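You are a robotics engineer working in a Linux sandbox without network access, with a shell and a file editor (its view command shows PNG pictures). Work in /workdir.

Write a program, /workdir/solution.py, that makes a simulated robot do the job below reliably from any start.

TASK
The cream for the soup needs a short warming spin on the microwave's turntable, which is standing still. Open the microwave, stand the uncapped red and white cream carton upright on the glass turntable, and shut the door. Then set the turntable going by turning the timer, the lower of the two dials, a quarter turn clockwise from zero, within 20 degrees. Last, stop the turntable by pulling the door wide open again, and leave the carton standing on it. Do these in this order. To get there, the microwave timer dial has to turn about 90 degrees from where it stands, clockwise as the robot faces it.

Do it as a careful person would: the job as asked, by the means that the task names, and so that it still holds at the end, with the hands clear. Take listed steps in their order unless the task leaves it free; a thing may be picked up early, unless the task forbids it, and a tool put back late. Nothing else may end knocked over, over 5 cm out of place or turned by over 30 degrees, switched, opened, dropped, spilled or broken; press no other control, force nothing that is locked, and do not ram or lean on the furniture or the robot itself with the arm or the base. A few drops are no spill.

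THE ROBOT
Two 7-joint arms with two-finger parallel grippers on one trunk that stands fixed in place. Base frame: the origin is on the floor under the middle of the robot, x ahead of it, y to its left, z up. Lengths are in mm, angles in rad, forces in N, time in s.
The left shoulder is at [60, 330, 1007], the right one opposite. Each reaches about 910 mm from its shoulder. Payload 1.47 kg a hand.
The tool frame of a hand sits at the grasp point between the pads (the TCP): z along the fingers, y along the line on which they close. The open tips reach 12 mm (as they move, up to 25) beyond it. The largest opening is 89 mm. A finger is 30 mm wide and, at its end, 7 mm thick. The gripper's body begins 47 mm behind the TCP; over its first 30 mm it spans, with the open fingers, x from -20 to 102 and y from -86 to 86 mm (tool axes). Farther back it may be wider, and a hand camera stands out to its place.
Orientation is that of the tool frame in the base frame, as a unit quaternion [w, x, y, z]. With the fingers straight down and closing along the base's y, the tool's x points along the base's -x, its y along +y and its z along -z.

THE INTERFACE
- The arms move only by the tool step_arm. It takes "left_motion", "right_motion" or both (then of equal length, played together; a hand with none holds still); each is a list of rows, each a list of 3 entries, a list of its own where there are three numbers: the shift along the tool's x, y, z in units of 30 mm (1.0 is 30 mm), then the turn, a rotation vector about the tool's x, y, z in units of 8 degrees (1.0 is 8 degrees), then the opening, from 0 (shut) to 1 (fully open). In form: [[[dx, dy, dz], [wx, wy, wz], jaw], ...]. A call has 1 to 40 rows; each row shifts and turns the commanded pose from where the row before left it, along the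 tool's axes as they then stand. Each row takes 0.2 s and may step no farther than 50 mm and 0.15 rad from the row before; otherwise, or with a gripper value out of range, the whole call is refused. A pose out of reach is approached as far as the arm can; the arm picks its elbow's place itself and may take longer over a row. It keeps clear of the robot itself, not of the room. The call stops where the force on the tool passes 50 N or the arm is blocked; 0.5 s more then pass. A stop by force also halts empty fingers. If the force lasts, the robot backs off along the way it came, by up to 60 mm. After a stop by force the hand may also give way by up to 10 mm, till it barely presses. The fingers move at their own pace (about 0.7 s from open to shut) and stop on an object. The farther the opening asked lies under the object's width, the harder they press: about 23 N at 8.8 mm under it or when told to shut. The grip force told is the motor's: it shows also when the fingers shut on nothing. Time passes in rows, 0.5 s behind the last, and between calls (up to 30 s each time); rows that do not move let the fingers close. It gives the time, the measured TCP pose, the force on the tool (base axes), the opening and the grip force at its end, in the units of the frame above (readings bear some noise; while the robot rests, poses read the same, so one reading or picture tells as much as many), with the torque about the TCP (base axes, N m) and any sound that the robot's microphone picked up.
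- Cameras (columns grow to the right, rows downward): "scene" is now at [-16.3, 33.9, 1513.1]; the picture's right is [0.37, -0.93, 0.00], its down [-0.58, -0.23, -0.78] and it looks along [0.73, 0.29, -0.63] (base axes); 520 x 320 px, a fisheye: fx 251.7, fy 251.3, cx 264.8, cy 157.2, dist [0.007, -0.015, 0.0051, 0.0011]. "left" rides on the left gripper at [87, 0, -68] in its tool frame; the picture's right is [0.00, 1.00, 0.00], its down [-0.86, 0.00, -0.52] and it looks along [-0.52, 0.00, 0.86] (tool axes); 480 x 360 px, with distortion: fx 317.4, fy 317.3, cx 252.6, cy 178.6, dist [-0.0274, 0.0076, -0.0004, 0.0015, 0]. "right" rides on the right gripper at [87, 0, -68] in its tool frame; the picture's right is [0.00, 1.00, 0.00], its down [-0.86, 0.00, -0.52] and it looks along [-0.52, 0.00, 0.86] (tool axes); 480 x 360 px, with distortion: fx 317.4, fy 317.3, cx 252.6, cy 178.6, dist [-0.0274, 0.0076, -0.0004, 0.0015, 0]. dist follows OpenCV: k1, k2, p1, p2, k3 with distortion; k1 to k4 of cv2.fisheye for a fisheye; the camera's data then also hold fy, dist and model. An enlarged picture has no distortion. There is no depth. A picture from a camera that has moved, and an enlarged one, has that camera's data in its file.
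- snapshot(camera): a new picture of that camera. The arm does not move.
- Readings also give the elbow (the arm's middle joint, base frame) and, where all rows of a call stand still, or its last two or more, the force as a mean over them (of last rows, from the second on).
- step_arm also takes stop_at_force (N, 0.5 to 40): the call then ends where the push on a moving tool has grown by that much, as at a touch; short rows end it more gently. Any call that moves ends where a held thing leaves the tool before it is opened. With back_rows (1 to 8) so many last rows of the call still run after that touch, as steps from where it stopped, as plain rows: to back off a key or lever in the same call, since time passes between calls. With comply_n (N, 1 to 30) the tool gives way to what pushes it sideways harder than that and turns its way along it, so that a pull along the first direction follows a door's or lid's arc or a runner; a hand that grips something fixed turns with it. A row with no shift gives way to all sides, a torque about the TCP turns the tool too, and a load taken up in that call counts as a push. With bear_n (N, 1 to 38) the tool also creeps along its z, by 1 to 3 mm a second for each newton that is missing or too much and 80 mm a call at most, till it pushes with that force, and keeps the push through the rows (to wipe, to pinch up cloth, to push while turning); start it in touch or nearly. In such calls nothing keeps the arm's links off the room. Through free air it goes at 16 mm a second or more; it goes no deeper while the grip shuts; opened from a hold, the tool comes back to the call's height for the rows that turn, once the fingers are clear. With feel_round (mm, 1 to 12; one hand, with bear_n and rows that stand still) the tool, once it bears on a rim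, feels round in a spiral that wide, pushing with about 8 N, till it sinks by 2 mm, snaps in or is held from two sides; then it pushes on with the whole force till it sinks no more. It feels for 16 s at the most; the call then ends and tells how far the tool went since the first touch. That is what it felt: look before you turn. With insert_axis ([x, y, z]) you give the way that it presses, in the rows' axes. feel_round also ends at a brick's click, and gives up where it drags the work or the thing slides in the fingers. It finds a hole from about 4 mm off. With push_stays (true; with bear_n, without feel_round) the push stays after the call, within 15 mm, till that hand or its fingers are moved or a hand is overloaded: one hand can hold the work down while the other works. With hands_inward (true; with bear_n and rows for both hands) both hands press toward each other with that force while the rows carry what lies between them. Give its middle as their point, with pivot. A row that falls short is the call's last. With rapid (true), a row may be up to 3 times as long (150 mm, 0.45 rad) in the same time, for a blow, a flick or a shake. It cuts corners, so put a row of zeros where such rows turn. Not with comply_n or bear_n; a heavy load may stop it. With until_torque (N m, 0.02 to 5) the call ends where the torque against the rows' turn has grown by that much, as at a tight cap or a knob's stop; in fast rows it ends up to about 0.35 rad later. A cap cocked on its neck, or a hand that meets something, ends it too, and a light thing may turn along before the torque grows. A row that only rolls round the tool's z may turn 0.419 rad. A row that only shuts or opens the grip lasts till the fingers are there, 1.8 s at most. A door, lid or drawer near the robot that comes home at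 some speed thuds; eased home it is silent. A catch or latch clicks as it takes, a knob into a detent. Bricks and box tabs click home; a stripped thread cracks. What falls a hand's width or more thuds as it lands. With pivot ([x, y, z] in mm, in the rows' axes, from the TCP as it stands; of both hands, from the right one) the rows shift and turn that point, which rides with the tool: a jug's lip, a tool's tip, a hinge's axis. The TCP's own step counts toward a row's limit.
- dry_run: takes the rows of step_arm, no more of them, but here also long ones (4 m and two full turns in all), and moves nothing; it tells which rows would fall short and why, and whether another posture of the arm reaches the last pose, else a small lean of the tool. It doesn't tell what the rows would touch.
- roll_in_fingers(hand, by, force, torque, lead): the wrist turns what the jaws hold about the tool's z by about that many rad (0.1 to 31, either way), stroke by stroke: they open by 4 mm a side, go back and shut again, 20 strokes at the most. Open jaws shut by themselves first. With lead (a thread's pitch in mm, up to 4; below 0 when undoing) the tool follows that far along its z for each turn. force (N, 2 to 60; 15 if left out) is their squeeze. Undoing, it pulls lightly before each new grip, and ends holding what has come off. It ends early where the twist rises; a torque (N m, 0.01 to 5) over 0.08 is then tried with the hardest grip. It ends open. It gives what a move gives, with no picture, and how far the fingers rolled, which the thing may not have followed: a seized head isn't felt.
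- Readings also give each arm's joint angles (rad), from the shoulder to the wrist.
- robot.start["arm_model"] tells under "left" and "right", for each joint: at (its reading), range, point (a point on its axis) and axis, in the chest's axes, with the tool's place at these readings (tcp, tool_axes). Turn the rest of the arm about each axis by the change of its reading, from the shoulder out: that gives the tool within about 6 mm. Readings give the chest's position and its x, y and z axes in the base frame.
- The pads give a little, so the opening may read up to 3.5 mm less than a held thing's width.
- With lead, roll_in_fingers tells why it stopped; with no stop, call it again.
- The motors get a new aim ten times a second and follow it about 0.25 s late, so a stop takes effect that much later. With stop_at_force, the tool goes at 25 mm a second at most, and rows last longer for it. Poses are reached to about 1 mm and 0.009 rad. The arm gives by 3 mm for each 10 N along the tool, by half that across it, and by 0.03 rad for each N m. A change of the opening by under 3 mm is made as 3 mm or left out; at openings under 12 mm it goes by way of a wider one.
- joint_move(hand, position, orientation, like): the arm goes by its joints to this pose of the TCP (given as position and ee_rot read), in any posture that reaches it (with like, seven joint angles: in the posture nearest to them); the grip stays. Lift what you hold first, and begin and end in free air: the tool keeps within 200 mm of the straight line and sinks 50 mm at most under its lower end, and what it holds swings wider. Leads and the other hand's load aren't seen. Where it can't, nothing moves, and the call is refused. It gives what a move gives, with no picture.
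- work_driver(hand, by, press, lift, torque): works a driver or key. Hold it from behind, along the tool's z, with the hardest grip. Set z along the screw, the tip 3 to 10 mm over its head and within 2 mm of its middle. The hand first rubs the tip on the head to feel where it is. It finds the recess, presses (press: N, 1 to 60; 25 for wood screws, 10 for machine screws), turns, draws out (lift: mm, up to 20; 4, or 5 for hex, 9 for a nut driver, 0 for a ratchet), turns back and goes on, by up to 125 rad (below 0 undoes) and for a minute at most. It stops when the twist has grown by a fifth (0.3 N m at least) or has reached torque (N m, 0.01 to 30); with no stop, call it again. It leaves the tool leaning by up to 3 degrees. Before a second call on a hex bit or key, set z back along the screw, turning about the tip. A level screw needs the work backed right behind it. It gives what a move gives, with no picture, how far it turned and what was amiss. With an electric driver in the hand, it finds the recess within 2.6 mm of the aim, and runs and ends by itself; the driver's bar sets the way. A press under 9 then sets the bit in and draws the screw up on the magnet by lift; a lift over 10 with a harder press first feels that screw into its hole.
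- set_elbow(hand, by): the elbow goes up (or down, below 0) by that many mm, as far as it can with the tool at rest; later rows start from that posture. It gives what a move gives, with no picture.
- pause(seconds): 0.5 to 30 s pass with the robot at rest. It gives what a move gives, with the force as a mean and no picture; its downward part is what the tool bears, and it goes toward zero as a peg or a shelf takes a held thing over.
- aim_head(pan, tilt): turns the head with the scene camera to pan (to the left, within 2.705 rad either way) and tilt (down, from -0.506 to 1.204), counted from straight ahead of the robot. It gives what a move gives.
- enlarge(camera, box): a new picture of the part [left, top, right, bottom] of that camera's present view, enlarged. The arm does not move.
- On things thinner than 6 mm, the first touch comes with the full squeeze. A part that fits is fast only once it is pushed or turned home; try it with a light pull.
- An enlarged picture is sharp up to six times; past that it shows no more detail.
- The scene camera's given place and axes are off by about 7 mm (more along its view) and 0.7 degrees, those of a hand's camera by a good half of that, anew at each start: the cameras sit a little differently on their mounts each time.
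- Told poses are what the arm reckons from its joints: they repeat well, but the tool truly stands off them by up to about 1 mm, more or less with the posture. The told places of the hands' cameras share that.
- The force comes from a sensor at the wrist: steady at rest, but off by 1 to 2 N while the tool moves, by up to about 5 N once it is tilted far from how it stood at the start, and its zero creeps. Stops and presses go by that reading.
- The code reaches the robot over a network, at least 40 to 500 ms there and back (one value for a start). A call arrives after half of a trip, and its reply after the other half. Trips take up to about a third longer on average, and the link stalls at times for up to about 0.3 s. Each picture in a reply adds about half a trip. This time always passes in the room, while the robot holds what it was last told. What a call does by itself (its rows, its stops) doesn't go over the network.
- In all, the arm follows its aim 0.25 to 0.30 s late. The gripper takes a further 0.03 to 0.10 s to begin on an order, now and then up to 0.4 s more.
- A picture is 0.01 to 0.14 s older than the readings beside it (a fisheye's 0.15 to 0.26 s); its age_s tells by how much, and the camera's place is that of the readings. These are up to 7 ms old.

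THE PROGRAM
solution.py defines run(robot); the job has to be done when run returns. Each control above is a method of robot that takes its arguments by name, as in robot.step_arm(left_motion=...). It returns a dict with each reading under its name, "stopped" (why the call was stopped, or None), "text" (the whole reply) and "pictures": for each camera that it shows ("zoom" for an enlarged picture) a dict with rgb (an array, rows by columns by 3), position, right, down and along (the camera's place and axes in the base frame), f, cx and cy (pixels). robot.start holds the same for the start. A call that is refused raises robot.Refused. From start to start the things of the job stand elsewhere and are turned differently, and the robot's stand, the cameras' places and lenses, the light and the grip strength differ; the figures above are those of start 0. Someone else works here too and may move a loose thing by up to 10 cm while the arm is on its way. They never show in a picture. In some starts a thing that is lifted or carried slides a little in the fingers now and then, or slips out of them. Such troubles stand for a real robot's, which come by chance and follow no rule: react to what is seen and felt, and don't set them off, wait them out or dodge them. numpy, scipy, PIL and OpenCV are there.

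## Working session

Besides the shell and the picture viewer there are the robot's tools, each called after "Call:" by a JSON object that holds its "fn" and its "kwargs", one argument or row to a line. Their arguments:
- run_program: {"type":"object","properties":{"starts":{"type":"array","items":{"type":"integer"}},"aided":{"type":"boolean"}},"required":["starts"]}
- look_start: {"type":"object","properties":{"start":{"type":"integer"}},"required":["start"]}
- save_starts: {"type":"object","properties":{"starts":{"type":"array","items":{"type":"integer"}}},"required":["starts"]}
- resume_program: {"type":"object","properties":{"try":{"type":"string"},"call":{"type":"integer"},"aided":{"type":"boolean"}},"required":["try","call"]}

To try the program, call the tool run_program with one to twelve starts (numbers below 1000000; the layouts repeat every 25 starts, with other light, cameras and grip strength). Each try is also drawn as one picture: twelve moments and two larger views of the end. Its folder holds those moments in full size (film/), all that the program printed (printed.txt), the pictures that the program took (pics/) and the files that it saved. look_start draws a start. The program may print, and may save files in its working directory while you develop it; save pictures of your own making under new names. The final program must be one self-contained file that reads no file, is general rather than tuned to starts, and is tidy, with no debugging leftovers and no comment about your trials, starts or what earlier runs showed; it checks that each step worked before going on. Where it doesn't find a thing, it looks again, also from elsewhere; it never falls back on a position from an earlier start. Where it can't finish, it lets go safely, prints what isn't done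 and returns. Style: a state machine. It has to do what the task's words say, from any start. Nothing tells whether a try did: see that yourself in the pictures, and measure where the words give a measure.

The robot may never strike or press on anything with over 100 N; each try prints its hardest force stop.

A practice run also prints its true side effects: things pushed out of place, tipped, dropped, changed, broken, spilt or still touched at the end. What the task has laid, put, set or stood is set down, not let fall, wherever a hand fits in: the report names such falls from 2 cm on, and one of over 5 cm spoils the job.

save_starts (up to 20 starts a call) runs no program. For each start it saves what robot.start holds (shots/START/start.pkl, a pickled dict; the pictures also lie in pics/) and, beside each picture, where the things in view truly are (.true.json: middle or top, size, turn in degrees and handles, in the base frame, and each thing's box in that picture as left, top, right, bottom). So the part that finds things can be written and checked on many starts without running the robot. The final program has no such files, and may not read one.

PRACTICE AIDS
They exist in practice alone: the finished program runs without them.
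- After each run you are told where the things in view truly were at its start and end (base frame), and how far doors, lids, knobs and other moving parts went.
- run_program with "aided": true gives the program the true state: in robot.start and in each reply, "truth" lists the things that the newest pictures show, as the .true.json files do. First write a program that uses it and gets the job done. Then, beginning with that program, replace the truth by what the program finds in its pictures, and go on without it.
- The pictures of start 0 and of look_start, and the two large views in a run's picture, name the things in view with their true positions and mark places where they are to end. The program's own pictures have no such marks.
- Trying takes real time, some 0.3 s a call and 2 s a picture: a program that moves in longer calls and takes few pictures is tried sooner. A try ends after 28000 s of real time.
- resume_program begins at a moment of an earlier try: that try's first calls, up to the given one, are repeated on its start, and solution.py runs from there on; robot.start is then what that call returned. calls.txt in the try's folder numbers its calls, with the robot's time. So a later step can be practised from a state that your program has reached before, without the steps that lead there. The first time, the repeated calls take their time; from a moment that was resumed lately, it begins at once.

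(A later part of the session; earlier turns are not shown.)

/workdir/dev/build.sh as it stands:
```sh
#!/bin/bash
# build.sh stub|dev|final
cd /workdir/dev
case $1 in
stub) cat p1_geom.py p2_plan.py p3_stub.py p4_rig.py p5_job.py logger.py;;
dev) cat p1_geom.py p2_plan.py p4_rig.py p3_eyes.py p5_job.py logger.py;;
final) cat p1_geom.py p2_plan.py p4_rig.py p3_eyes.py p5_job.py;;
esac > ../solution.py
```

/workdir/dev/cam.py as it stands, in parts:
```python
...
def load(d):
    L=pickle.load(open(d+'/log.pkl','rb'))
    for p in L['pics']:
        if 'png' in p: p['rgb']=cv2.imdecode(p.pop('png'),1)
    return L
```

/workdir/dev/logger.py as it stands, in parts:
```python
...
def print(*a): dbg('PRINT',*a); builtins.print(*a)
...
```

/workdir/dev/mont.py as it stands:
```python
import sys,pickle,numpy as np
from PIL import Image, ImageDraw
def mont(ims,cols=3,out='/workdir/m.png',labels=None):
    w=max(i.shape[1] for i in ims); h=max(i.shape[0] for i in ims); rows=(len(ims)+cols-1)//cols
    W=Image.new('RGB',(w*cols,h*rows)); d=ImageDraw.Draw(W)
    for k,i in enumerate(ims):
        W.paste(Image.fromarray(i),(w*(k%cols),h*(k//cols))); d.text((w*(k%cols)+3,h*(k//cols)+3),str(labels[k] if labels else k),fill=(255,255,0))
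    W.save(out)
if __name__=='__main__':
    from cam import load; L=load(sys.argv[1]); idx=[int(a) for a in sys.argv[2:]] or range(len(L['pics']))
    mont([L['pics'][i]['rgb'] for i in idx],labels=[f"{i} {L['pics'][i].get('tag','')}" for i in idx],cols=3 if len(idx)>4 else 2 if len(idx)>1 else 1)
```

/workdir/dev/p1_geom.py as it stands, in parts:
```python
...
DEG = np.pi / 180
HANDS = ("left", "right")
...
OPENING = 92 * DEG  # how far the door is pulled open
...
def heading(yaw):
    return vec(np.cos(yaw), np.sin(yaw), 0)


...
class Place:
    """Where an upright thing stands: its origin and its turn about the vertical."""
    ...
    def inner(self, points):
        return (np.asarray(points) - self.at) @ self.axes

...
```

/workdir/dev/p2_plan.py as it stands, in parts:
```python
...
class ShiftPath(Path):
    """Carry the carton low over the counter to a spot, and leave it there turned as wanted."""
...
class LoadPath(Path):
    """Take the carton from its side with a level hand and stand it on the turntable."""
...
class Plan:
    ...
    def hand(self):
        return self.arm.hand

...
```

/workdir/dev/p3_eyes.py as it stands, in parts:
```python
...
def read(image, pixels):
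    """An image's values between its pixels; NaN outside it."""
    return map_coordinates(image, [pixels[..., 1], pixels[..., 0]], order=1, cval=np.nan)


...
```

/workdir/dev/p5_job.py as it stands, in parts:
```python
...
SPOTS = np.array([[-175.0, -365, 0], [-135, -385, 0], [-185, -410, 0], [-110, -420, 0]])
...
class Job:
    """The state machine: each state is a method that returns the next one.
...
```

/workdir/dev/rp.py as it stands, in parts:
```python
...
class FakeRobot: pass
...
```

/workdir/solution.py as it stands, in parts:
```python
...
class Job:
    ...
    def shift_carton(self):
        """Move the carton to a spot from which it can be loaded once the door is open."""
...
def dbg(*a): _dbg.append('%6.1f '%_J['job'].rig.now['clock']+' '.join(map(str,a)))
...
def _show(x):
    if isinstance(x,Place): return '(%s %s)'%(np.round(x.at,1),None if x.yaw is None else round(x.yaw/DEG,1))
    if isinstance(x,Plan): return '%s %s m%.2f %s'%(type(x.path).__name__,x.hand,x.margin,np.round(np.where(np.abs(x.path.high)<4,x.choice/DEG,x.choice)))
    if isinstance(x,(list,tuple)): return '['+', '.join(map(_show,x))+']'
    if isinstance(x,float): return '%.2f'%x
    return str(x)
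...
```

```bash
cd /workdir; dev/build.sh dev; cat dev/faults.py >> solution.py; python -c "import ast;ast.parse(open('solution.py').read())"; cat dev/p3_eyes.py
```

```text
# ---------------------------------------------------------------- pictures

class View:
    """A picture with its camera, and the balls of the robot that may stand in its way.

    error is how far the camera sits off its told place: a shift and a turn in the axes of its mount.
    """

    def __init__(self, picture, camera, mount, error, balls):
        self.picture, self.camera, self.mount, self.error, self.balls = picture, camera, mount, error, balls
        red, green, blue = picture["rgb"].astype(np.float32).transpose(2, 0, 1)
        self.grey = (red + green + blue) / 3
        # Wood and lamplight have more green than blue; the carton's red has not.
        hue = (red - green - 0.8 * np.maximum(green - blue, 0)) / (red + green + 20)
        self.redness = np.clip((hue - 0.07) / 0.16, 0, 1)

    @property
    def position(self):
        return self.picture["position"] + self.mount @ self.error[:3]

    def pixels(self, points, error=None):
        """Columns and rows at which base-frame points show."""
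        picture, error = self.picture, self.error if error is None else error
        rays = points - (picture["position"] + self.mount @ error[:3])
        x, y, z = np.moveaxis(rays @ (from_rotvec(self.mount @ error[3:]) @ camera_axes(picture)), -1, 0)
        k = picture.get("dist")
        if picture.get("model") == "fisheye":
            aside = np.hypot(x, y) + 1e-9
            angle = np.arctan2(aside, z)
            scale = angle * np.polyval([k[3], k[2], k[1], k[0], 1], np.minimum(angle * angle, 2)) / aside
            u, v = x * scale, y * scale
        else:
            u, v = x / np.maximum(z, 1e-3), y / np.maximum(z, 1e-3)
            if k is not None:
                square = np.minimum(u * u + v * v, 4)
                scale = np.polyval([k[4], k[1], k[0], 1], square)
                u, v = (u * scale + 2 * k[2] * u * v + k[3] * (square + 2 * u * u),
                        v * scale + 2 * k[3] * u * v + k[2] * (square + 2 * v * v))
        return np.stack([picture["cx"] + picture["f"] * u, picture["cy"] + picture.get("fy", picture["f"]) * v], -1)

    def shows(self, points, mind_robot=True):
        """Which of the points (n, 3) lie in the picture, and not behind the robot."""
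        pixels, rays, balls = self.pixels(points), points - self.position, self.balls - self.position
        length = np.linalg.norm(rays, axis=1, keepdims=True)
        depth = rays / length @ balls.T
        aside, radius = (balls ** 2).sum(1) - depth ** 2, np.tile(BALL_RADIUS, 2)
        hidden = mind_robot & (aside < radius ** 2) & (depth > radius) & (depth < length)
        return ((pixels > 2) & (pixels < np.array(self.grey.shape[::-1]) - 3)).all(1) & ~hidden.any(1)

    def look_through(self, corners):
        """Leave out of the redness all that is not seen through an opening."""
        opening = np.zeros(self.redness.shape, np.uint8)
        cv2.fillConvexPoly(opening, np.clip(self.pixels(corners), -9999, 9999).astype(np.int32), 1)
        self.redness[opening == 0] = np.nan


def camera_axes(picture):
    return np.array([picture[axis] for axis in ("right", "down", "along")]).T


def read(image, pixels):
    """An image's values between its pixels; NaN outside it."""
    return map_coordinates(image, [pixels[..., 1], pixels[..., 0]], order=1, cval=np.nan)


def grid(*axes):
    return np.stack(np.meshgrid(*axes, indexing="ij"), -1).reshape(-1, len(axes))


def place_points(points, poses):
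    """Points (m, 3) of a thing at each of the poses (n, 4: x, y, z, yaw): (n, m, 3)."""
    return points @ turn(2, poses[:, 3]).transpose(0, 2, 1) + poses[:, None, :3]


# ---------------------------------------------------------------- seeing the oven

@dataclass
class Edges:
    """Points on straight edges, the way along each edge, and the way to its bright side."""
    points: np.ndarray
    along: np.ndarray
    bright: np.ndarray
    groove: bool = False

    @classmethod
    def of(cls, *lines, groove=False):
        """From lines (start, end, way to the bright side, number of points)."""
        rows = [(point, unit(np.subtract(end, start)), bright)
                for start, end, bright, count in lines for point in np.linspace(start, end, count)]
        return cls(*np.array(rows, float).transpose(1, 0, 2), groove)

    def moved(self, axes, shift):
        return Edges(self.points @ axes.T + shift, self.along @ axes.T, self.bright @ axes.T, self.groove)


WINDOW = Edges.of(((1, -43, 70), (1, -43, 216), (0, 1, 0), 14),
                  ((1, -288, 70), (1, -288, 216), (0, -1, 0), 14),
                  ((1, -52, 61.4), (1, -280, 61.4), (0, 0, -1), 18),
                  ((1, -52, 224.4), (1, -280, 224.4), (0, 0, 1), 18))
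FOOT = Edges.of(((1, -15, 14), (1, -330, 14), (0, 0, 1), 14), ((1, -355, 14.5), (1, -445, 14.5), (0, 0, 1), 8))
DOOR_GAP = Edges.of(((2, -344.4, 26), (2, -344.4, 256), (0, 1, 0), 18), groove=True)
DOOR_TOP = Edges.of(((2, -30, 265), (2, -335, 265), (1, 0, 0), 16), ((29, -30, 265), (29, -335, 265), (-1, 0, 0), 16),
                    ((2, -343, 265), (29, -343, 265), (0, 1, 0), 4))
MOUTH = np.array([[30, -27, 41], [30, -333, 41], [30, -333, CEILING - 2], [30, -27, CEILING - 2]])
# The outline of the open fingers as the hand's camera sees it, in the tool frame.
FINGERS = Edges.of(*(line for side in (-1, 1) for line in (
    ((10, 44.5 * side, 11.5), (-11, 44.5 * side, 11.5), (0, 0, 1), 8),
    ((-14.7, 44.5 * side, 7), (-14.7, 44.5 * side, -22), (-1, 0, 0), 8),
    ((15, 47.5 * side, 11.3), (15, 50.5 * side, 11.3), (0, 0, 1), 3),
    ((15, 52 * side, 9), (15, 52 * side, -3), (0, side, 0), 5),
    ((15, 53.1 * side, -12), (15, 53.1 * side, -28), (0, side, 0), 5))))
# How far the cameras may sit off their told places.
MOUNT_PLAY = {"scene": np.array([4, 4, 7, 0.4 * DEG, 0.4 * DEG, 0.4 * DEG]),
              **{hand: np.array([3, 3, 6, 0.25 * DEG, 0.25 * DEG, 0.25 * DEG]) for hand in HANDS}}


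@dataclass
class Trace:
    """Where a view shows some edges. The points are in the oven frame or, for fingers, the base frame."""
    view: View
    points: np.ndarray
    pixels: np.ndarray
    across: np.ndarray
    sought: int
    on_oven: bool

    def misses(self, oven, error=None):
        """How far each edge is seen from where it is expected, in steps of its usual scatter."""
        points, scatter = (oven.outer(self.points), 2.0) if self.on_oven else (self.points, 0.6)
        return ((self.view.pixels(points, error) - self.pixels) * self.across).sum(1) / scatter


def trace(view, edges, oven, reach):
    """Look for edges up to reach mm from where they are expected; without an oven they are the fingers'."""
    on_oven = oven is not None
    placed = edges.moved(oven.axes, oven.at) if on_oven else edges
    sought = np.all([view.shows(placed.points + side * placed.bright, on_oven) for side in (-4, 4)], 0)
    at, beside, ahead = (view.pixels((placed.points + way)[sought]) for way in (0, placed.bright, placed.along))
    along = unit(ahead - at)
    normal = along[:, ::-1] * [1, -1]
    scale = ((beside - at) * normal).sum(1, keepdims=True)
    normal, scale = normal * np.sign(scale), np.clip(np.abs(scale), 0.1, 10)
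    limit = scale * reach + 1
    span = int(limit.max(initial=1)) + 4
    steps = np.arange(-span, span + 0.1, 0.5)
    lines = at[:, None] + steps[:, None] * normal[:, None]
    profile = np.mean([read(view.grey, lines + side * along[:, None]) for side in range(-2, 3)], 0)
    profile = gaussian_filter1d(profile, 1.5, axis=1)
    near, far = ([np.roll(profile, shift, 1) for shift in (-width, width)] for width in (2, 6))
    contrast = np.minimum(*far) - profile if edges.groove else near[0] - near[1]
    strength = np.where(np.abs(steps) <= limit, np.nan_to_num(contrast / (np.maximum(*far) + 10)), 0)
    best = 1 + np.argmax((strength * (1 - 0.3 * (steps / limit) ** 2))[:, 1:-1], 1)
    before, peak, after = (strength[np.arange(len(best)), best + i] for i in (-1, 0, 1))
    offset = steps[best] + np.clip(0.25 * (after - before) / (2 * peak - before - after + 1e-6), -0.5, 0.5)
    found = (peak > 0.08) & (before > 0) & (after > 0)
    return Trace(view, edges.points[sought][found], (at + offset[:, None] * normal)[found],
                 (normal / scale)[found], int(sought.sum()), on_oven)


def adjust(traces, oven, errors, tolerance):
    """The oven's place and the cameras' errors that explain the traces best."""
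    usual = np.r_[oven.at[:2], WORKTOP, oven.yaw, np.zeros(6 * len(errors))]
    play = np.r_[100, 100, 15, 0.3, np.concatenate([MOUNT_PLAY[camera] for camera in errors])]

    def unpack(x):
        values = usual + play * x
        return Place(values[:3], values[3]), dict(zip(errors, values[4:].reshape(-1, 6)))

    def misses(x):
        place, guess = unpack(x)
        return np.concatenate([found.misses(place, guess[found.view.camera]) for found in traces])

    x = (np.r_[oven.at, oven.yaw, np.concatenate(list(errors.values()))] - usual) / play
    for _ in range(5):
        miss = misses(x)
        slope = np.array([(misses(x + step) - miss) / 1e-4 for step in 1e-4 * np.eye(len(x))])
        weighted = slope / (1 + (miss / tolerance) ** 2)
        x -= np.linalg.solve(weighted @ slope.T + np.eye(len(x)), weighted @ miss + x)
    return unpack(x)


def camera_shift(view, fingers):
    """The rough shift of a hand's camera at which the dark fingers stand out best."""
    aside = np.arange(-13.5, 14, 1.5)
    shifts = grid(aside, aside, np.arange(-16, 17, 4))
    level = np.log(cv2.GaussianBlur(view.grey, (0, 0), 2) + 10)
    points = fingers.points - (shifts @ view.mount.T)[:, None]
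    light, dark = (read(level, view.pixels(points + side * fingers.bright, np.zeros(6))) for side in (1.2, -1.2))
    return shifts[np.nan_to_num(np.clip(light - dark, -0.3, 0.5)).mean(1).argmax()]


def oven_guesses(view, count=6):
    """The likeliest places of an oven on the worktop that faces the robot: a dark window in a light frame."""
    inside, outside = (WINDOW.points[2::4] + side * WINDOW.bright[2::4] for side in (-17, 17))
    middle = WINDOW.points.mean(0) * [1, 1, 0]
    places = grid(np.arange(300, 1000, 14.0), np.arange(-800, 800, 14.0), [WORKTOP])
    level, found = np.log(cv2.GaussianBlur(view.grey, (0, 0), 1) + 10), []
    for yaw in np.arange(-75, 76, 7.5) * DEG:
        poses = np.c_[places - turn(2, yaw) @ middle, np.full(len(places), yaw)]
        poses = poses[(poses[:, :3] - view.position) @ heading(yaw) > 200]
        dark, light = (read(level, view.pixels(place_points(points, poses))) for points in (inside, outside))
        contrast = np.nan_to_num(np.clip(light - dark, -0.5, 0.8))
        found.append(np.c_[poses, contrast.mean(1) - 0.5 * np.nan_to_num(light.std(1), nan=1)])
    found, guesses = np.concatenate(found), []
    for _ in range(count):
        best = found[found[:, 4].argmax()]
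        guesses.append(Place(best[:3], best[3]))
        found = found[np.linalg.norm(found[:, :2] - best[:2], axis=1) > 40]
    return guesses


def door_scores(view, oven, angles):
    """How well a door at each of the angles shows: its window from outside or inside, and its light top."""
    poses = np.c_[np.tile(oven.at, (len(angles), 1)), oven.yaw - angles]
    camera = rotate(turn(2, angles), oven.inner(view.position))
    level, scores = np.log(cv2.GaussianBlur(view.grey, (0, 0), 1.2) + 10), 0
    for edges, shown, full in ((WINDOW, camera[:, 0] < -80, 0.7), (DOOR_TOP, camera[:, 2] > 330, 0.4),
                               (WINDOW.moved(np.eye(3), [28, 0, 0]), camera[:, 0] > 110, 0.7)):
        contrast = 0
        for width in (-9, -4, 4, 9):
            points = place_points(edges.points + width * edges.bright, poses)
            contrast = contrast + np.sign(width) / 2 * read(level, view.pixels(points))
        scores = scores + shown * np.nan_to_num(np.clip(contrast / full, -1, 1) - 0.2).mean(1)
    return scores


def ridge_angle(view, oven):
    """The clockwise turn of the timer's ridge from upright (-45 to 135 degrees), and how clearly it shows."""
    angles, across, along = np.arange(-45, 135) * DEG, np.arange(-9, 9.1, 0.5), np.arange(-13, 13.1)
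    points = grid([-RIDGE], across, along) @ turn(0, angles).transpose(0, 2, 1) + TIMER
    level = read(cv2.GaussianBlur(view.grey, (0, 0), 1), view.pixels(oven.outer(points)))
    profiles = level.reshape(len(angles), len(across), len(along)).mean(2)
    sharpness = np.nan_to_num((np.diff(profiles) ** 2).sum(1))
    return angles[sharpness.argmax()], sharpness.max() / (np.median(sharpness) + 1e-6)


# ---------------------------------------------------------------- seeing the carton

def red_outlines():
    """Points on the outlines of the carton's red areas, the way into the red, and the normal of the face."""
    top = CARTON_TOP
    lines = (((27.8, -26.5, top), (27.8, 26.5, top), (-1, 0, 0), UP, 6),            # top
             ((-27.8, 26.5, top), (27.8, 26.5, top), (0, -1, 0), UP, 6),
             ((27.8, -27, top), (27.8, 0, 94), (0, 1, 1), (1, 0, 0), 5),            # ear
             ((27.8, 27, top), (27.8, 0, 94), (0, -1, 1), (1, 0, 0), 5),
             ((-26, 27, 54), (26, 27, 54), (0, 0, -1), (0, 1, 0), 4),               # band at the foot
             ((-26, 27, 1), (26, 27, 1), (0, 0, 1), (0, 1, 0), 4),
             ((26, 27, 1), (26, 27, 54), (-1, 0, 0), (0, 1, 0), 4),
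             ((-26, 27, 1), (-26, 27, 21), (1, 0, 0), (0, 1, 0), 2),
             ((10, 27, 21), (10, 27, 52), (1, 0, 0), (0, 1, 0), 2))
    rows = [(point, unit(np.array(inward)), normal) for start, end, inward, normal, count in lines
            for point in np.linspace(start, end, 2 * count + 1)[1::2]]
    rows += [(16.5 * way + (top + 1) * UP, way, UP) for way in heading(np.arange(6) * np.pi / 6)]   # spout
    rows = np.array(rows, float)
    return np.r_[rows, rows * [-1, -1, 1]].transpose(1, 0, 2)


RED_POINTS, RED_INWARD, RED_NORMAL = red_outlines()
OVER_EAR = (np.abs(RED_POINTS[:, 0]) > 27) & (RED_NORMAL[:, 2] > 0)


def carton_fit(view, at, axes, blur):
    """How well cartons at these poses explain the red in a view: a score, and the share of outline seen."""
    rays = (view.position - at)[:, None] @ axes - RED_POINTS
    facing = (rays * RED_NORMAL).sum(2) > 0.17 * np.linalg.norm(rays, axis=2)
    facing &= ~(OVER_EAR & ((rays * RED_INWARD).sum(2) < 0))
    contrast = 0
    for width in (blur / 2, blur, -blur / 2, -blur):
        points = (RED_POINTS + width * RED_INWARD) @ axes.transpose(0, 2, 1) + at[:, None]
        contrast = contrast + np.sign(width) / 2 * read(view.redness, view.pixels(points))
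    counts = facing & np.isfinite(contrast)
    total = np.where(counts, contrast, 0).sum(1)
    return total - 0.15 * counts.sum(1), total / np.maximum(counts.sum(1), 12)


def climb(score, start, steps):
    """Pattern search for the best score(values, blur), with steps and blur that shrink together."""
    pattern = grid(*[(0, -1, 1)] * len(start)) * steps
    for size in (1, 0.6, 0.35, 0.2, 0.1):
        for _ in range(6):
            values = start + size * pattern
            best = np.argmax(score(values, max(1.0, 5 * size)))
            start = values[best]
            if not best:
                break
    return start


def standing_cartons(view, feet, count=1):
    """The likeliest upright cartons with their foot near one of the given points: (Place, share seen)."""
    def fit(poses, blur):
        return carton_fit(view, poses[:, :3], turn(2, poses[:, 3]), blur)

    if len(feet) > 400:
        ring = CARTON_TOP * UP + 22 * heading(np.arange(8) * np.pi / 4)
        red = np.nan_to_num(read(view.redness, view.pixels(feet[:, None] + ring))).mean(1)
        feet = feet[np.argsort(-red)[:400]]
    poses = np.concatenate([np.c_[feet, np.full(len(feet), yaw)] for yaw in np.arange(0, 180, 15) * DEG])
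    scores, found = fit(poses, 6)[0], []
    for _ in range(count + 2):
        guess = poses[scores.argmax()]
        pose = climb(lambda values, blur: fit(values, blur)[0], guess, np.array([3, 3, 0.5, 6 * DEG]))
        score, share = fit(pose[None], 2.5)
        found.append((score[0], Place(pose[:3], pose[3]), share[0]))
        near = np.linalg.norm(poses[:, :2] - guess[:2], axis=1) < 25
        scores[near & (np.abs(wrap(poses[:, 3] - guess[3], np.pi)) < 50 * DEG)] = -np.inf
    return [(place, share) for _, place, share in sorted(found, key=lambda entry: -entry[0])[:count]]


def carton_sag(view, pads, across, carton):
    """How much lower than at the given Place a carton between the pads reaches, and the share of it seen."""
    def poses(values):
        lean = from_rotvec(values[:, :1] * across)
        slid = values[:, 1:] @ np.array([np.cross(across, UP), UP, across])
        return pads + lean @ (carton.at - pads) + slid, lean @ carton.axes

    def score(values, blur):
        return carton_fit(view, *poses(values), blur)[0] - np.abs(values[:, 0]) / (5 * DEG)

    guesses = grid(np.arange(-20, 21, 5) * DEG, np.arange(-12, 13, 4), np.arange(-20, 5, 4), [0])
    values = climb(score, guesses[score(guesses, 5).argmax()], np.array([3 * DEG, 2, 2, 1]))[None]
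    foot, axes = poses(values)
    sag = carton.at[2] - foot[0, 2] + CARTON_HALF * abs(np.sin(values[0, 0]))
    return sag, carton_fit(view, foot, axes, 2.5)[1][0]


# ---------------------------------------------------------------- the eyes

class Eyes:
    """Takes pictures, and keeps what they tell of the oven's place and of the cameras' errors.

    The carton's place goes in and out in the oven frame.
    """
    COUNTER = grid(np.arange(-260, 131, 5), np.arange(-520, 450, 5), [0])
    TURNTABLE = PLATE + grid(np.arange(-72, 73, 8), np.arange(-72, 73, 8), [0])

    def __init__(self, rig):
        self.rig, self.oven, self.traces = rig, None, []
        self.errors = {camera: np.zeros(6) for camera in MOUNT_PLAY}
        pictures = rig.robot.start["pictures"]
        self.head = pictures["scene"]["position"]
        self.open_fingers = {}
        for hand in HANDS:
            (position, axes), mount = rig.pose(hand), camera_axes(pictures[hand])
            self.open_fingers[hand] = FINGERS.moved(mount.T @ axes, (position - pictures[hand]["position"]) @ mount)

    def look(self, camera):
        """A new view. A hand's camera is set right by its open fingers, once they show well."""
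        picture, balls = self.rig.snapshot(camera), np.concatenate([self.rig.balls(hand) for hand in HANDS])
        view = View(picture, camera, camera_axes(picture), self.errors[camera], balls)
        if self.oven and camera in self.open_fingers and self.rig.gap(camera) > FULL_GAP - 0.6:
            fingers = self.open_fingers[camera].moved(view.mount, picture["position"])
            if self.learn(view, (3, 2, 1.5), fingers):
                del self.open_fingers[camera]
        return view

    def zoom(self, view, middle, half):
        """An enlarged view of a box in the oven frame."""
        pixels = view.pixels(self.oven.outer(middle + grid(*[(-1, 1)] * 3) * half))
        size = np.array(view.grey.shape[::-1])
        low = np.clip(pixels.min(0), 0, size - 30)
        picture = self.rig.enlarge(view.camera, [*low, *np.clip(pixels.max(0), low + 30, size)])
        return View(picture, view.camera, view.mount, view.error, view.balls)

    def face(self, point):
        """Turn the head to a point of the oven frame, and look."""
        x, y, z = self.oven.outer(point) - self.head
        self.rig.aim_head(np.arctan2(y, x), np.arctan2(-z, np.hypot(x, y)))
        return self.look("scene")

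    def fit(self, view, oven, reaches, fingers=None):
        """Fit the oven's front (or the fingers) in a view, along with all that was traced before.

        Returns the oven, the cameras' errors, the new traces, and how many of their points agree.
        """
        errors = {camera: error.copy() for camera, error in self.errors.items()}
        if fingers:
            errors[view.camera][:3] = camera_shift(view, fingers)
        trial = View(view.picture, view.camera, view.mount, errors[view.camera], view.balls)
        for reach in reaches:
            new = ([trace(trial, fingers, None, reach)] if fingers else
                   [trace(trial, edges, oven, reach) for edges in (WINDOW, FOOT, DOOR_GAP)])
            oven, errors = adjust(self.traces + new, oven, errors, reach / (3 if fingers else 8))
            trial.error = errors[view.camera]
        return oven, errors, new, sum(int((np.abs(found.misses(oven)) < 1).sum()) for found in new)

    def learn(self, view, reaches, fingers=None):
        """Take over the fit of a view, if most of the edges that it should show agree."""
        oven, errors, new, agree = self.fit(view, self.oven, reaches, fingers)
        if agree < max(30, 0.75 * sum(found.sought for found in new)):
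            return False
        self.oven, self.traces = oven, self.traces + new
        for camera, error in errors.items():
            self.errors[camera][:] = error
        return True

    def find_oven(self):
        for pan, tilt in ((0, 0.6), (-0.6, 0.6), (0.6, 0.6), (-0.3, 0.4), (0.3, 0.8), (-1.1, 0.6), (1.1, 0.6)):
            self.rig.aim_head(pan, tilt)
            view = self.look("scene")
            fits = [self.fit(view, guess, (30, 12, 6)) for guess in oven_guesses(view)]
            self.oven, *_, agree = max(fits, key=lambda fit: fit[-1])
            if agree > 40 and self.learn(self.zoom(self.face([0, -100, 100]), [0, -227, 140], [10, 280, 170]),
                                         (30, 12, 4)):
                return
        self.oven = None
        raise Trouble("the microwave was not found")

    def measure_oven(self, hand):
        """Better the oven's place by a hand's view of its shut front."""
        return self.learn(self.look(hand), (25, 10, 4))

    def door_angle(self, expected):
        angles = np.arange(0, 105) * DEG
        for point in ([0, -100, 100], [-200, 0, 200], [-100, -300, 200]):
            scores = door_scores(self.zoom(self.face(point), [-150, -150, 140], [200, 230, 140]), self.oven, angles)
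            scores += 0.08 * np.exp(-((angles - expected) / (10 * DEG)) ** 2)
            best = angles[scores.argmax()]
            if scores.max() > max(0.2, scores[np.abs(angles - best) > 10 * DEG].max() + 0.1):
                return best
        raise Trouble("the door was not seen clearly")

    def timer_angle(self, camera):
        """The timer's turn from zero, or None where it does not show clearly."""
        view = self.look(camera)
        angle, clarity = ridge_angle(self.zoom(view, TIMER - [15, 0, 0], [15, 40, 40]), self.oven)
        return angle if clarity > 6 else None

    def carton_at(self, view, feet, least):
        place, share = standing_cartons(view, self.oven.outer(feet))[0]
        place = place.seen_from(self.oven)
        if share < least or abs(place.at[2] - feet[0, 2]) > 9:
            return None
        return Place(np.r_[place.at[:2], feet[0, 2]], place.yaw)

    def carton_near(self, view, at, reach, least=0.4):
        """The carton that stands within reach of a place, or None."""
        around = np.arange(-reach, reach + 1, 5)
        return self.carton_at(view, at + grid(around, around, [0]), least)

    def carton_on_counter(self, view):
        for guess, share in standing_cartons(view, self.oven.outer(self.COUNTER), 3):
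            at = self.oven.inner(guess.at) * [1, 1, 0]
            carton = share > 0.12 and self.carton_near(self.zoom(view, at + 70 * UP, [65, 65, 75]), at, 45, 0.5)
            if carton and carton.at[0] < self.COUNTER[:, 0].max():
                return carton
        return None

    def carton_on_turntable(self, view):
        view = self.zoom(view, PLATE + 70 * UP, [90, 110, 80])
        view.look_through(self.oven.outer(MOUTH))
        return self.carton_at(view, self.TURNTABLE, 0.35)

    def sag(self, hand, carton):
        """How far the carton in a hand reaches below its expected Place (base frame), or None if it is not seen."""
        pads, axes = self.rig.pose(hand)
        sag, share = carton_sag(self.look(hand), pads, axes[:, 1], carton)
        return sag if share > 0.25 else None
```

Call:
{"fn": "run_program", "kwargs": {
  "starts": [12,19,20,5],
  "aided": true
}}

```text
start 12: the program ran to its end; ended at 739 s after 432 calls; force stops 0; side effects: none; picture: runs/016_start12/film.png
truly, at the start (base frame, mm): microwave door middle [496.0, -446.0, 1051.0], turned to 0.0 degrees (shut 0.0, open 100.0); light cream carton middle [612.0, -166.0, 976.0], turned -20.0 degrees; microwave timer dial middle [314.0, -588.0, 1007.0], turned to 0.0 degrees (shut 0.0, open 300.0); microwave power dial middle [314.0, -588.0, 1104.0], turned to 180.0 degrees (shut 0.0, open 180.0)
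truly, at the end (base frame, mm): microwave door middle [482.0, -197.0, 1051.0], turned to 92.5 degrees (shut 0.0, open 100.0); light cream carton middle [606.0, -573.0, 1028.0], turned 80.0 degrees; microwave plate top [607.0, -569.0, 962.0], turned 7.0 degrees; microwave timer dial middle [314.0, -588.0, 1007.0], turned to 87.5 degrees (shut 0.0, open 300.0); microwave power dial middle [314.0, -588.0, 1104.0], turned to 180.0 degrees (shut 0.0, open 180.0)
truly, parts that move: microwave door turns from 0 (shut) to 100 (open) degrees: 0 at the start, 0 to 92.5 on the way, 92.5 at the end; microwave timer dial turns from 0 (shut) to 300 (open) degrees: 0 at the start, 0 to 98.6 on the way, 87.5 at the end; microwave power dial turns from 0 (shut) to 180 (open) degrees: 180 at the start, 180 to 180 on the way, 180 at the end; microwave turntable turns from 0 (shut) to 90 (open) degrees: 0 at the start, 0 to 2661.7 on the way, 2661.7 at the end
Trouble in shift_carton: the carton stands 77 mm and 16 degrees from where it was
Trouble in open_door: FAULT open
Trouble in shift_carton: the carton stands 57 mm and 1 degrees from where it was
Trouble in load_carton: FAULT hold 3
Trouble in load_carton: FAULT hold 7
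Trouble in shut_door: FAULT shut
Trouble in set_timer: the timer was not seen clearly
Trouble in open_door: FAULT ajar
Done: the carton has had its spin, and stands on the turntable behind the open door.

start 19: the program ran to its end; ended at 627 s after 414 calls; force stops 0; side effects: none; picture: runs/016_start19/film.png
truly, at the start (base frame, mm): microwave door middle [461.0, -481.0, 1051.0], turned to 0.0 degrees (shut 0.0, open 100.0); light cream carton middle [609.0, -98.0, 976.0], turned 94.0 degrees; microwave timer dial middle [279.0, -624.0, 1007.0], turned to 0.0 degrees (shut 0.0, open 300.0); microwave power dial middle [279.0, -624.0, 1104.0], turned to 180.0 degrees (shut 0.0, open 180.0)
truly, at the end (base frame, mm): microwave door middle [446.0, -232.0, 1051.0], turned to 92.6 degrees (shut 0.0, open 100.0); light cream carton middle [583.0, -589.0, 1028.0], turned -97.0 degrees; microwave plate top [572.0, -604.0, 962.0], turned 145.0 degrees; microwave timer dial middle [279.0, -624.0, 1007.0], turned to 88.6 degrees (shut 0.0, open 300.0); microwave power dial middle [279.0, -624.0, 1104.0], turned to 180.0 degrees (shut 0.0, open 180.0)
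truly, parts that move: microwave door turns from 0 (shut) to 100 (open) degrees: 0 at the start, 0 to 92.6 on the way, 92.6 at the end; microwave timer dial turns from 0 (shut) to 300 (open) degrees: 0 at the start, 0 to 98.5 on the way, 88.6 at the end; microwave power dial turns from 0 (shut) to 180 (open) degrees: 180 at the start, 180 to 180 on the way, 180 at the end; microwave turntable turns from 0 (shut) to 90 (open) degrees: 0 at the start, 0 to 2440.4 on the way, 2440.4 at the end
Trouble in shift_carton: the carton stands 79 mm and 16 degrees from where it was
Trouble in open_door: FAULT open
Trouble in shift_carton: the carton stands 59 mm and 1 degrees from where it was
Trouble in load_carton: the right arm found no free way
Trouble in load_carton: FAULT hold 3
Trouble in load_carton: FAULT hold 7
Trouble in shut_door: FAULT shut
Trouble in set_timer: the timer was not seen clearly
Trouble in open_door: FAULT ajar
Done: the carton has had its spin, and stands on the turntable behind the open door.

start 20: the program ran to its end; ended at 620 s after 421 calls; force stops 0; side effects: none; picture: runs/016_start20/film.png
truly, at the start (base frame, mm): microwave door middle [461.0, -481.0, 1051.0], turned to 0.0 degrees (shut 0.0, open 100.0); light cream carton middle [519.0, -198.0, 976.0], turned -133.0 degrees; microwave plate top [572.0, -604.0, 962.0], turned -135.0 degrees; microwave timer dial middle [279.0, -624.0, 1007.0], turned to 0.0 degrees (shut 0.0, open 300.0); microwave turntable middle [572.0, -604.0, 958.0], turned to 0.0 degrees (shut 0.0, open 90.0)
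truly, at the end (base frame, mm): microwave door middle [446.0, -232.0, 1051.0], turned to 92.6 degrees (shut 0.0, open 100.0); light cream carton middle [558.0, -605.0, 1028.0], turned -145.0 degrees; microwave plate top [572.0, -604.0, 962.0], turned -85.0 degrees; microwave timer dial middle [279.0, -624.0, 1007.0], turned to 87.9 degrees (shut 0.0, open 300.0); microwave power dial middle [279.0, -624.0, 1104.0], turned to 180.0 degrees (shut 0.0, open 180.0)
truly, parts that move: microwave door turns from 0 (shut) to 100 (open) degrees: 0 at the start, 0 to 92.6 on the way, 92.6 at the end; microwave timer dial turns from 0 (shut) to 300 (open) degrees: 0 at the start, 0 to 97.8 on the way, 87.9 at the end; microwave turntable turns from 0 (shut) to 90 (open) degrees: 0 at the start, 0 to 2569.7 on the way, 2569.7 at the end; microwave power dial turns from 0 (shut) to 180 (open) degrees: 180 at the start, 180 to 180 on the way, 180 at the end
Trouble in shift_carton: the carton stands 76 mm and 17 degrees from where it was
Trouble in open_door: FAULT open
Trouble in load_carton: the carton stands 57 mm and 1 degrees from where it was
Trouble in load_carton: FAULT hold 3
Trouble in load_carton: FAULT hold 7
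Trouble in shut_door: FAULT shut
Trouble in set_timer: the timer was not seen clearly
Trouble in open_door: FAULT ajar
Done: the carton has had its spin, and stands on the turntable behind the open door.

start 5: the program ran to its end; ended at 705 s after 412 calls; force stops 0; side effects: none; picture: runs/016_start5/film.png
truly, at the start (base frame, mm): microwave door middle [666.0, -64.0, 1051.0], turned to 0.0 degrees (shut 0.0, open 100.0); light cream carton middle [577.0, 292.0, 976.0], turned 69.0 degrees; microwave timer dial middle [639.0, -293.0, 1007.0], turned to 0.0 degrees (shut 0.0, open 300.0); microwave power dial middle [639.0, -293.0, 1104.0], turned to 180.0 degrees (shut 0.0, open 180.0)
truly, at the end (base frame, mm): microwave door middle [480.0, 103.0, 1051.0], turned to 92.8 degrees (shut 0.0, open 100.0); light cream carton middle [831.0, -73.0, 1028.0], turned -46.0 degrees; microwave plate top [832.0, -72.0, 962.0], turned 150.0 degrees; microwave timer dial middle [639.0, -293.0, 1007.0], turned to 88.8 degrees (shut 0.0, open 300.0)
truly, parts that move: microwave door turns from 0 (shut) to 100 (open) degrees: 0 at the start, 0 to 92.9 on the way, 92.8 at the end; microwave timer dial turns from 0 (shut) to 300 (open) degrees: 0 at the start, 0 to 97.9 on the way, 88.8 at the end; microwave power dial turns from 0 (shut) to 180 (open) degrees: 180 at the start, 180 to 180 on the way, 180 at the end; microwave turntable turns from 0 (shut) to 90 (open) degrees: 0 at the start, 0 to 2039.7 on the way, 2039.7 at the end
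Trouble in shift_carton: the carton stands 77 mm and 19 degrees from where it was
Trouble in open_door: FAULT open
Trouble in load_carton: the carton stands 57 mm and 0 degrees from where it was
Trouble in load_carton: the carton has slipped in the fingers
Trouble in load_carton: FAULT hold 3
Trouble in load_carton: FAULT hold 7
Trouble in shut_door: FAULT shut
Trouble in set_timer: the timer was not seen clearly
Trouble in open_door: FAULT ajar
Done: the carton has had its spin, and stands on the turntable behind the open door.
```

```bash
cd /workdir; ls runs/014_start111; cat runs/014_start111/printed.txt | head; grep -n -B12 -A25 "found no free way" runs/016_start19/debug.txt | cut -c1-200; grep -h "PRINT Trouble" runs/01[34]*/debug.txt | cut -c8-
```

```text
calls.txt
debug.txt
film
film.png
log.pkl
pics
printed.txt
solution.py
Done: the carton has had its spin, and stands on the turntable behind the open door.
101- 202.7     standing_cartons #50 [[([ 190.6 -480.6  912.1] 62.1), 0.88]]
102- 202.7     carton_at #50 ([-178.1 -362.3    0. ] 106.9)
103- 202.7 == load_carton
104- 202.7     plan #50 LoadPath right m0.81 [ 107.    1. -155. -290.   90. -196.   65.  155.   29.]
105- 202.7     route #50 right []
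106- 202.7     route #50 right []
107- 202.7     route #50 right []
108- 202.7     route #50 right []
109- 202.7     route #50 right []
110- 202.7     route #50 right []
111- 202.7     route #50 right []
112- 202.7     route #50 right []
113: 202.7 PRINT Trouble in load_carton: the right arm found no free way
114- 202.7 == let_go
115- 202.7 == check
116- 234.6     door_scores #52 93 0.56
117- 235.8     standing_cartons #54 [[([ 551.8 -682.5  961.9] 135.9), 0.00]]
118- 235.8     carton_at #54 None
119- 235.8     standing_cartons #54 [[([ 194.7 -484.1  909.5] 63.6), 0.51], [([ 193.4 -480.8  911.1] 135.6), 0.27], [([ 830.6 -274.6  913.9] 174.6), 0.18]]
120- 235.8     standing_cartons #55 [[([ 190.6 -480.6  912.1] 62.1), 0.88]]
121- 235.8     carton_at #55 ([-178.1 -362.3    0. ] 106.9)
122- 235.8 == load_carton
123- 235.8     plan #55 LoadPath right m0.76 [ 107.    0.  -59. -170.   79. -189.   65.  151.   31.]
124- 235.8     route #55 right 3
125- 256.0    JOINT ERR 0.16 right [ 0.65 -0.36 -2.28  1.97  0.52  2.31 -2.48] [ 0.93 -0.29 -2.59  1.96  0.54  2.36 -2.57] [ 0.78 -0.32 -2.43  1.97  0.53  2.33 -2.53]
126- 256.9     standing_cartons #56 [[([ 191.4 -483.3  910.9] 61.8), 0.58]]
127- 256.9     carton_at #56 ([-175.5 -363.7    0. ] 106.6)
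128- 258.4     standing_cartons #57 [[([ 192.  -482.1  910.1] 62.1), 0.68]]
129- 258.4     carton_at #57 ([-176.  -362.4    0. ] 106.9)
130- 259.9     standing_cartons #58 [[([ 193.1 -480.5  909.5] 61.8), 0.46]]
131- 259.9     carton_at #58 ([-176.4 -360.5    0. ] 106.6)
132- 268.4     carton_sag #59 [0.00, 0.73]
133- 269.9     carton_sag #60 [0.40, 0.72]
134- 271.4     carton_sag #61 [0.47, 0.72]
135- 271.4 PRINT Trouble in load_carton: FAULT hold 3
136- 271.4 == let_go
137- 277.4    step right stopped in row 26 (right hand): the force on the tool change [423.2, -467.4, 964.4] [0.3, -0.3, -0.9] 54.7 
138- 284.6    step right stopped in row 8 (right hand): the force on the tool changed [193.2, -481.3, 964.8] [0.1, 0.1, -1.9] 54.7 
PRINT Trouble in shift_carton: the carton has slipped in the fingers
PRINT Trouble in shift_carton: the carton has slipped in the fingers
PRINT Trouble in load_carton: the carton has slipped in the fingers
```

```bash
cd /workdir; cat dev/lp.py; ls shots | head -40; ls shots/0 shots/0/pics; cat shots/0/pics/000_scene.true.json | head -c 1500
```

```text
exec(open('/workdir/dev/rp.py').read())
import time
REST = np.array([1.03, -0.83, -0.47, 1.37, -0.56, 2.46, -2.19])
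rng=np.random.default_rng(0)
for d in sys.argv[1:]:
    d='runs/'+d; L,rig,eyes,view=setup(d); oven=Place(*L['oven_est'])
    line=[l for l in open(d+'/debug.txt') if 'LoadPath' in l][-1]; c=np.array(line[line.index('[')+1:line.index(']')].split(),float)
    out=[line.split()[5]]
    for name,at,yaw in (('front',[c[2],c[3],0],c[4]),('half',[(c[2]-26)/2,(c[3]+c[5])/2,0],(c[4]+c[6])/2),('sill',[-26,c[5],0],c[6])):
        carton=Place(np.array(at,float),yaw*DEG); t=time.time()
        room=Room(oven,OPENING,carton,rig.arms['left'].balls(REST,89)[0])
        p=search(rig.arms['right'],room,LoadPath(carton),REST,rng)
        out.append('%s %s %.0fs'%(name,p and '%.2f'%p.margin,time.time()-t))
    print(d,c,*out)
0
1
10
11
12
13
14
15
16
17
18
19
2
20
21
22
23
24
3
4
5
6
7
8
9
shots/0:
pics
start.pkl

shots/0/pics:
000_left.json
000_left.png
000_left.true.json
000_right.json
000_right.png
000_right.true.json
000_scene.json
000_scene.png
000_scene.true.json
{"time_s": 0.0, "things": [{"name": "microwave door", "centre": [666.0, 86.0, 1051.0], "handles": [[614.0, -59.0, 1051.0]], "moves": "turns", "axis": [0.0, 0.0, -1.0], "pivot": [652.0, 258.0, 1045.0], "now": 0.0, "shut_open": [0.0, 100.0], "box": [271, 99, 383, 188]}, {"name": "light cream carton", "centre": [534.0, 443.0, 976.0], "size": [57.0, 57.0, 133.0], "yaw": -101.0, "tilt": 0, "foot_top_z": [910.0, 1043.0], "box": [198, 142, 223, 182]}, {"name": "microwave plate", "top": [831.0, 78.0, 962.0], "size": [197.0, 197.0], "yaw": -90.0}, {"name": "microwave timer dial", "centre": [638.0, -143.0, 1007.0], "handles": [[638.0, -143.0, 1007.0]], "moves": "turns", "axis": [1.0, 0.0, 0.0], "pivot": [652.0, -143.0, 1007.0], "now": 0.0, "shut_open": [0.0, 300.0]}]}
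```

```bash
cd /workdir; cat > dev/mv.py <<'E'
exec(open('/workdir/dev/rp.py').read()); exec(open('/workdir/dev/p5_job.py').read())
import time
rng=np.random.default_rng(1)
for s in map(int,sys.argv[1:]):
    st=pickle.load(open(f'/workdir/shots/{s}/start.pkl','rb')); th={}
    for f in glob.glob(f'/workdir/shots/{s}/pics/*.true.json'):
        for t in json.load(open(f))['things']: th[t['name']]=t
    if 'microwave door' not in th or 'light cream carton' not in th: print(s,'no truth'); continue
    d=th['microwave door']; piv=np.array(d['pivot']); c=np.array(d['centre']); yaw=0.0 if abs(c[0]-piv[0]-14)<3 else -45*DEG
    oven=Place(np.r_[piv[:2],910.],yaw); c0=oven.inner(th['light cream carton']['centre'])*[1,1,0]
    r=FakeRobot(); r.start=st; job=Job(r); job.eyes.oven=oven
    out=[]
    for a in np.arange(6)*60*DEG+rng.random():
        at=c0+100*heading(a)
        if at[0]<-205 or (at[0]>-45 and at[1]<45): continue
        job.carton=Place(at,rng.uniform(0,np.pi)); plan=None; t=time.time()
        for k,sp in enumerate(SPOTS):
            loading=job.plan(LoadPath(Place(sp,None)),['right'],door=OPENING,carton=None)
            if loading:
                plan=job.plan(ShiftPath(job.carton,Place(sp,loading.choice[0])),HANDS)
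            if plan: break
        out.append('(%d,%d):%s %.0fs'%(at[0],at[1],plan and '%s%d %.2f'%(plan.hand[0],k,plan.margin),time.time()-t))
    print(s,oven.at[:2],round(yaw/DEG),c0[:2],*out,flush=True)
E
OMP_NUM_THREADS=1 timeout 560 python dev/mv.py 0 1 2 3 4 5 6 7 8 9 10 11 > /tmp/a.txt 2>&1 &
cd /workdir; OMP_NUM_THREADS=1 timeout 560 python dev/mv.py 12 19 20 13 14 15 16 17 18 21 22 23 24 > /tmp/b.txt 2>&1; wait; cat /tmp/a.txt /tmp/b.txt
```

```text
0 [652. 258.] 0 [-118.  185.] (-30,233):l0 1.15 6s (-116,284):l0 1.15 5s (-204,236):l0 1.15 4s (-119,85):l0 1.15 4s (-31,133):l0 1.15 4s
1 [652. 208.] 0 [-112.  119.] (-44,192):l0 1.15 6s (-141,214):l0 1.15 5s (-179,45):l0 1.15 4s (-82,23):l0 1.15 4s (-14,97):l0 1.15 4s
2 [652. 208.] 0 [-13. 231.] (81,263):l0 1.15 5s (6,329):l0 1.15 4s (-88,296):l0 1.15 5s (-107,198):l0 1.15 5s (-32,132):l0 1.15 6s (62,165):l0 1.15 5s
3 [602. 208.] 0 [-148.  143.] (-51,168):l0 1.15 6s (-122,239):l0 1.15 4s (-173,46):l0 1.15 5s (-77,72):l0 1.15 5s
4 [652. 108.] 0 [-99. 112.] (-41,194):l0 1.15 7s (-141,202):l0 1.15 4s (-198,120):l0 1.15 4s (-156,29):l0 1.15 4s (-56,21):l0 1.15 4s (0,103):l0 1.15 4s
5 [652. 108.] 0 [-75. 184.] (24,195):l0 1.15 6s (-35,275):l0 1.15 4s (-134,264):l0 1.15 4s (-174,172):l0 1.15 4s (-114,92):l0 1.15 4s (-15,103):l0 1.15 4s
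6 [602. 208.] 0 [-40. 228.] (49,272):l0 1.15 6s (-33,327):l0 1.15 5s (-123,283):l0 1.15 5s (-129,183):l0 1.15 5s (-46,128):l0 1.15 5s (43,172):l0 1.15 4s
7 [652. 208.] 0 [-60. 124.] (27,172):l0 1.15 6s (-58,223):l0 1.15 5s (-145,175):l0 1.15 5s (-147,75):l0 1.15 5s (-61,24):l0 1.15 6s (25,72):l0 1.15 5s
8 [602. 208.] 0 [-139.  109.] (-40,128):l0 1.15 6s (-106,203):l0 1.15 5s (-204,184):l0 1.15 4s (-171,14):l0 1.15 5s (-73,33):l0 1.09 4s
9 [652. 108.] 0 [-59. 258.] (4,334):l0 1.15 5s (-93,351):l0 1.15 4s (-157,274):l0 1.15 4s (-122,181):l0 1.15 4s (-24,164):l0 1.15 5s (39,241):l0 1.15 4s
10 [602. 158.] 0 [-116.  146.] (-19,173):l0 1.15 6s (-92,243):l0 1.15 4s (-188,215):l0 1.15 4s (-139,48):l0 1.15 4s (-43,76):l0 1.15 4s
11 [ 573. -349.] -45 [-140.01  197.99] (-51,244):r0 1.15 11s (-135,297):r0 1.14 5s (-144,98):r0 1.15 5s (-55,144):l0 0.92 5s
12 [ 608. -314.] -45 [-101.82  107.48] (-14,156):l0 1.16 4s (-100,207):l0 1.07 3s (-187,158):l0 1.07 4s (-189,58):l0 1.07 4s (-103,7):l0 1.07 4s (-15,56):l0 1.16 4s
19 [ 573. -349.] -45 [-152.03  202.94] (-60,242):r0 1.15 11s (-140,302):r0 1.15 4s (-163,103):r0 1.15 4s (-71,143):r0 1.15 4s
20 [ 573. -349.] -45 [-144.96   68.59] (-50,100):r0 1.15 12s (-125,166):r0 1.11 8s (-164,-29):r0 1.10 5s (-69,2):r0 1.15 5s
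13 [602. 158.] 0 [-16.  98.] (75,137):l0 1.15 5s (-3,197):l0 1.15 4s (-95,158):l0 1.15 5s (-107,58):l0 1.15 5s
14 [602.  58.] 0 [-48. 136.] (40,182):l0 1.15 6s (-44,235):l0 1.15 5s (-132,189):l0 1.15 5s (-136,89):l0 1.15 4s (-51,36):l0 1.15 4s (36,82):l0 1.15 4s
15 [652. 108.] 0 [-125.  277.] (-68,359):l0 1.15 6s (-168,367):l0 1.15 5s (-181,194):l0 1.15 4s (-81,186):l0 1.15 5s (-25,269):l0 1.15 4s
16 [652. 208.] 0 [-137.   85.] (-76,164):l0 1.15 7s (-175,177):l0 1.15 5s (-197,5):l0 1.15 5s (-98,-7):l0 1.15 5s (-37,72):l0 1.15 5s
17 [652. 158.] 0 [-80. 194.] (-14,269):l0 1.15 6s (-112,288):l0 1.15 5s (-178,213):l0 1.15 5s (-145,118):l0 1.15 5s (-47,99):l0 1.15 4s (18,174):l0 1.15 4s
18 [652. 208.] 0 [-51. 150.] (47,164):l0 1.15 6s (-14,243):l0 1.15 5s (-113,228):l0 1.15 5s (-149,135):l0 1.15 5s (-87,56):l0 1.15 5s (11,71):l0 1.15 4s
21 [602. 208.] 0 [-90. 152.] (9,160):l0 1.15 5s (-47,242):l0 1.15 4s (-146,234):l0 1.15 4s (-189,143):l0 1.15 4s (-132,61):l0 1.15 4s (-33,69):l0 1.15 4s
22 [602. 158.] 0 [-28. 172.] (51,232):l0 1.15 5s (-40,271):l0 1.15 4s (-120,211):l0 1.15 4s (-107,111):l0 1.15 5s (-15,72):l0 1.15 5s (64,132):l0 1.15 4s
23 [652. 208.] 0 [-108.  111.] (-50,193):l0 1.15 6s (-150,201):l0 1.15 4s (-165,28):l0 1.15 5s (-65,20):l0 1.15 4s (-8,102):l0 1.15 5s
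24 [652. 108.] 0 [-139.  106.] (-39,108):l0 1.15 6s (-91,193):l0 1.15 4s (-191,191):l0 1.15 4s (-186,18):l0 1.15 4s (-86,20):l0 1.15 4s
```

```bash
cd /workdir; cat > dev/faults2.py <<'E'

_lc=Job.load_carton; _once=[]
def lc(self):
    if _once: return _lc(self)
    _once.append(1)
    rng=np.random.default_rng(int(abs(self.eyes.oven.at[1]*7+self.eyes.oven.at[0]*1000)))
    for _ in range(12):
        at=self.spot.at+rng.uniform(80,100)*heading(rng.uniform(-np.pi,np.pi))
        if at[0]<-205 or at[1]<-470: continue
        spot=Place(at,rng.uniform(0,np.pi))
        path=ShiftPath(self.carton,spot); path.LANE=(self.carton.at[0]+at[0])/2
        plan=self.plan(path,HANDS)
        if plan: break
    dbg('FAULT move to',_show(spot)); print('FAULT move to',_show(spot))
    real=self.plan
    self.plan=lambda path,*a,**k: plan
    keep=self.spot
    try: r=self.shift_carton()
    finally: del self.plan; self.spot=keep
    return r
lc.__name__='load_carton'
Job.load_carton=lc
E
dev/build.sh dev; cat dev/faults2.py >> solution.py; python -c "import ast;ast.parse(open('solution.py').read())"
```

```text
(no output)
```

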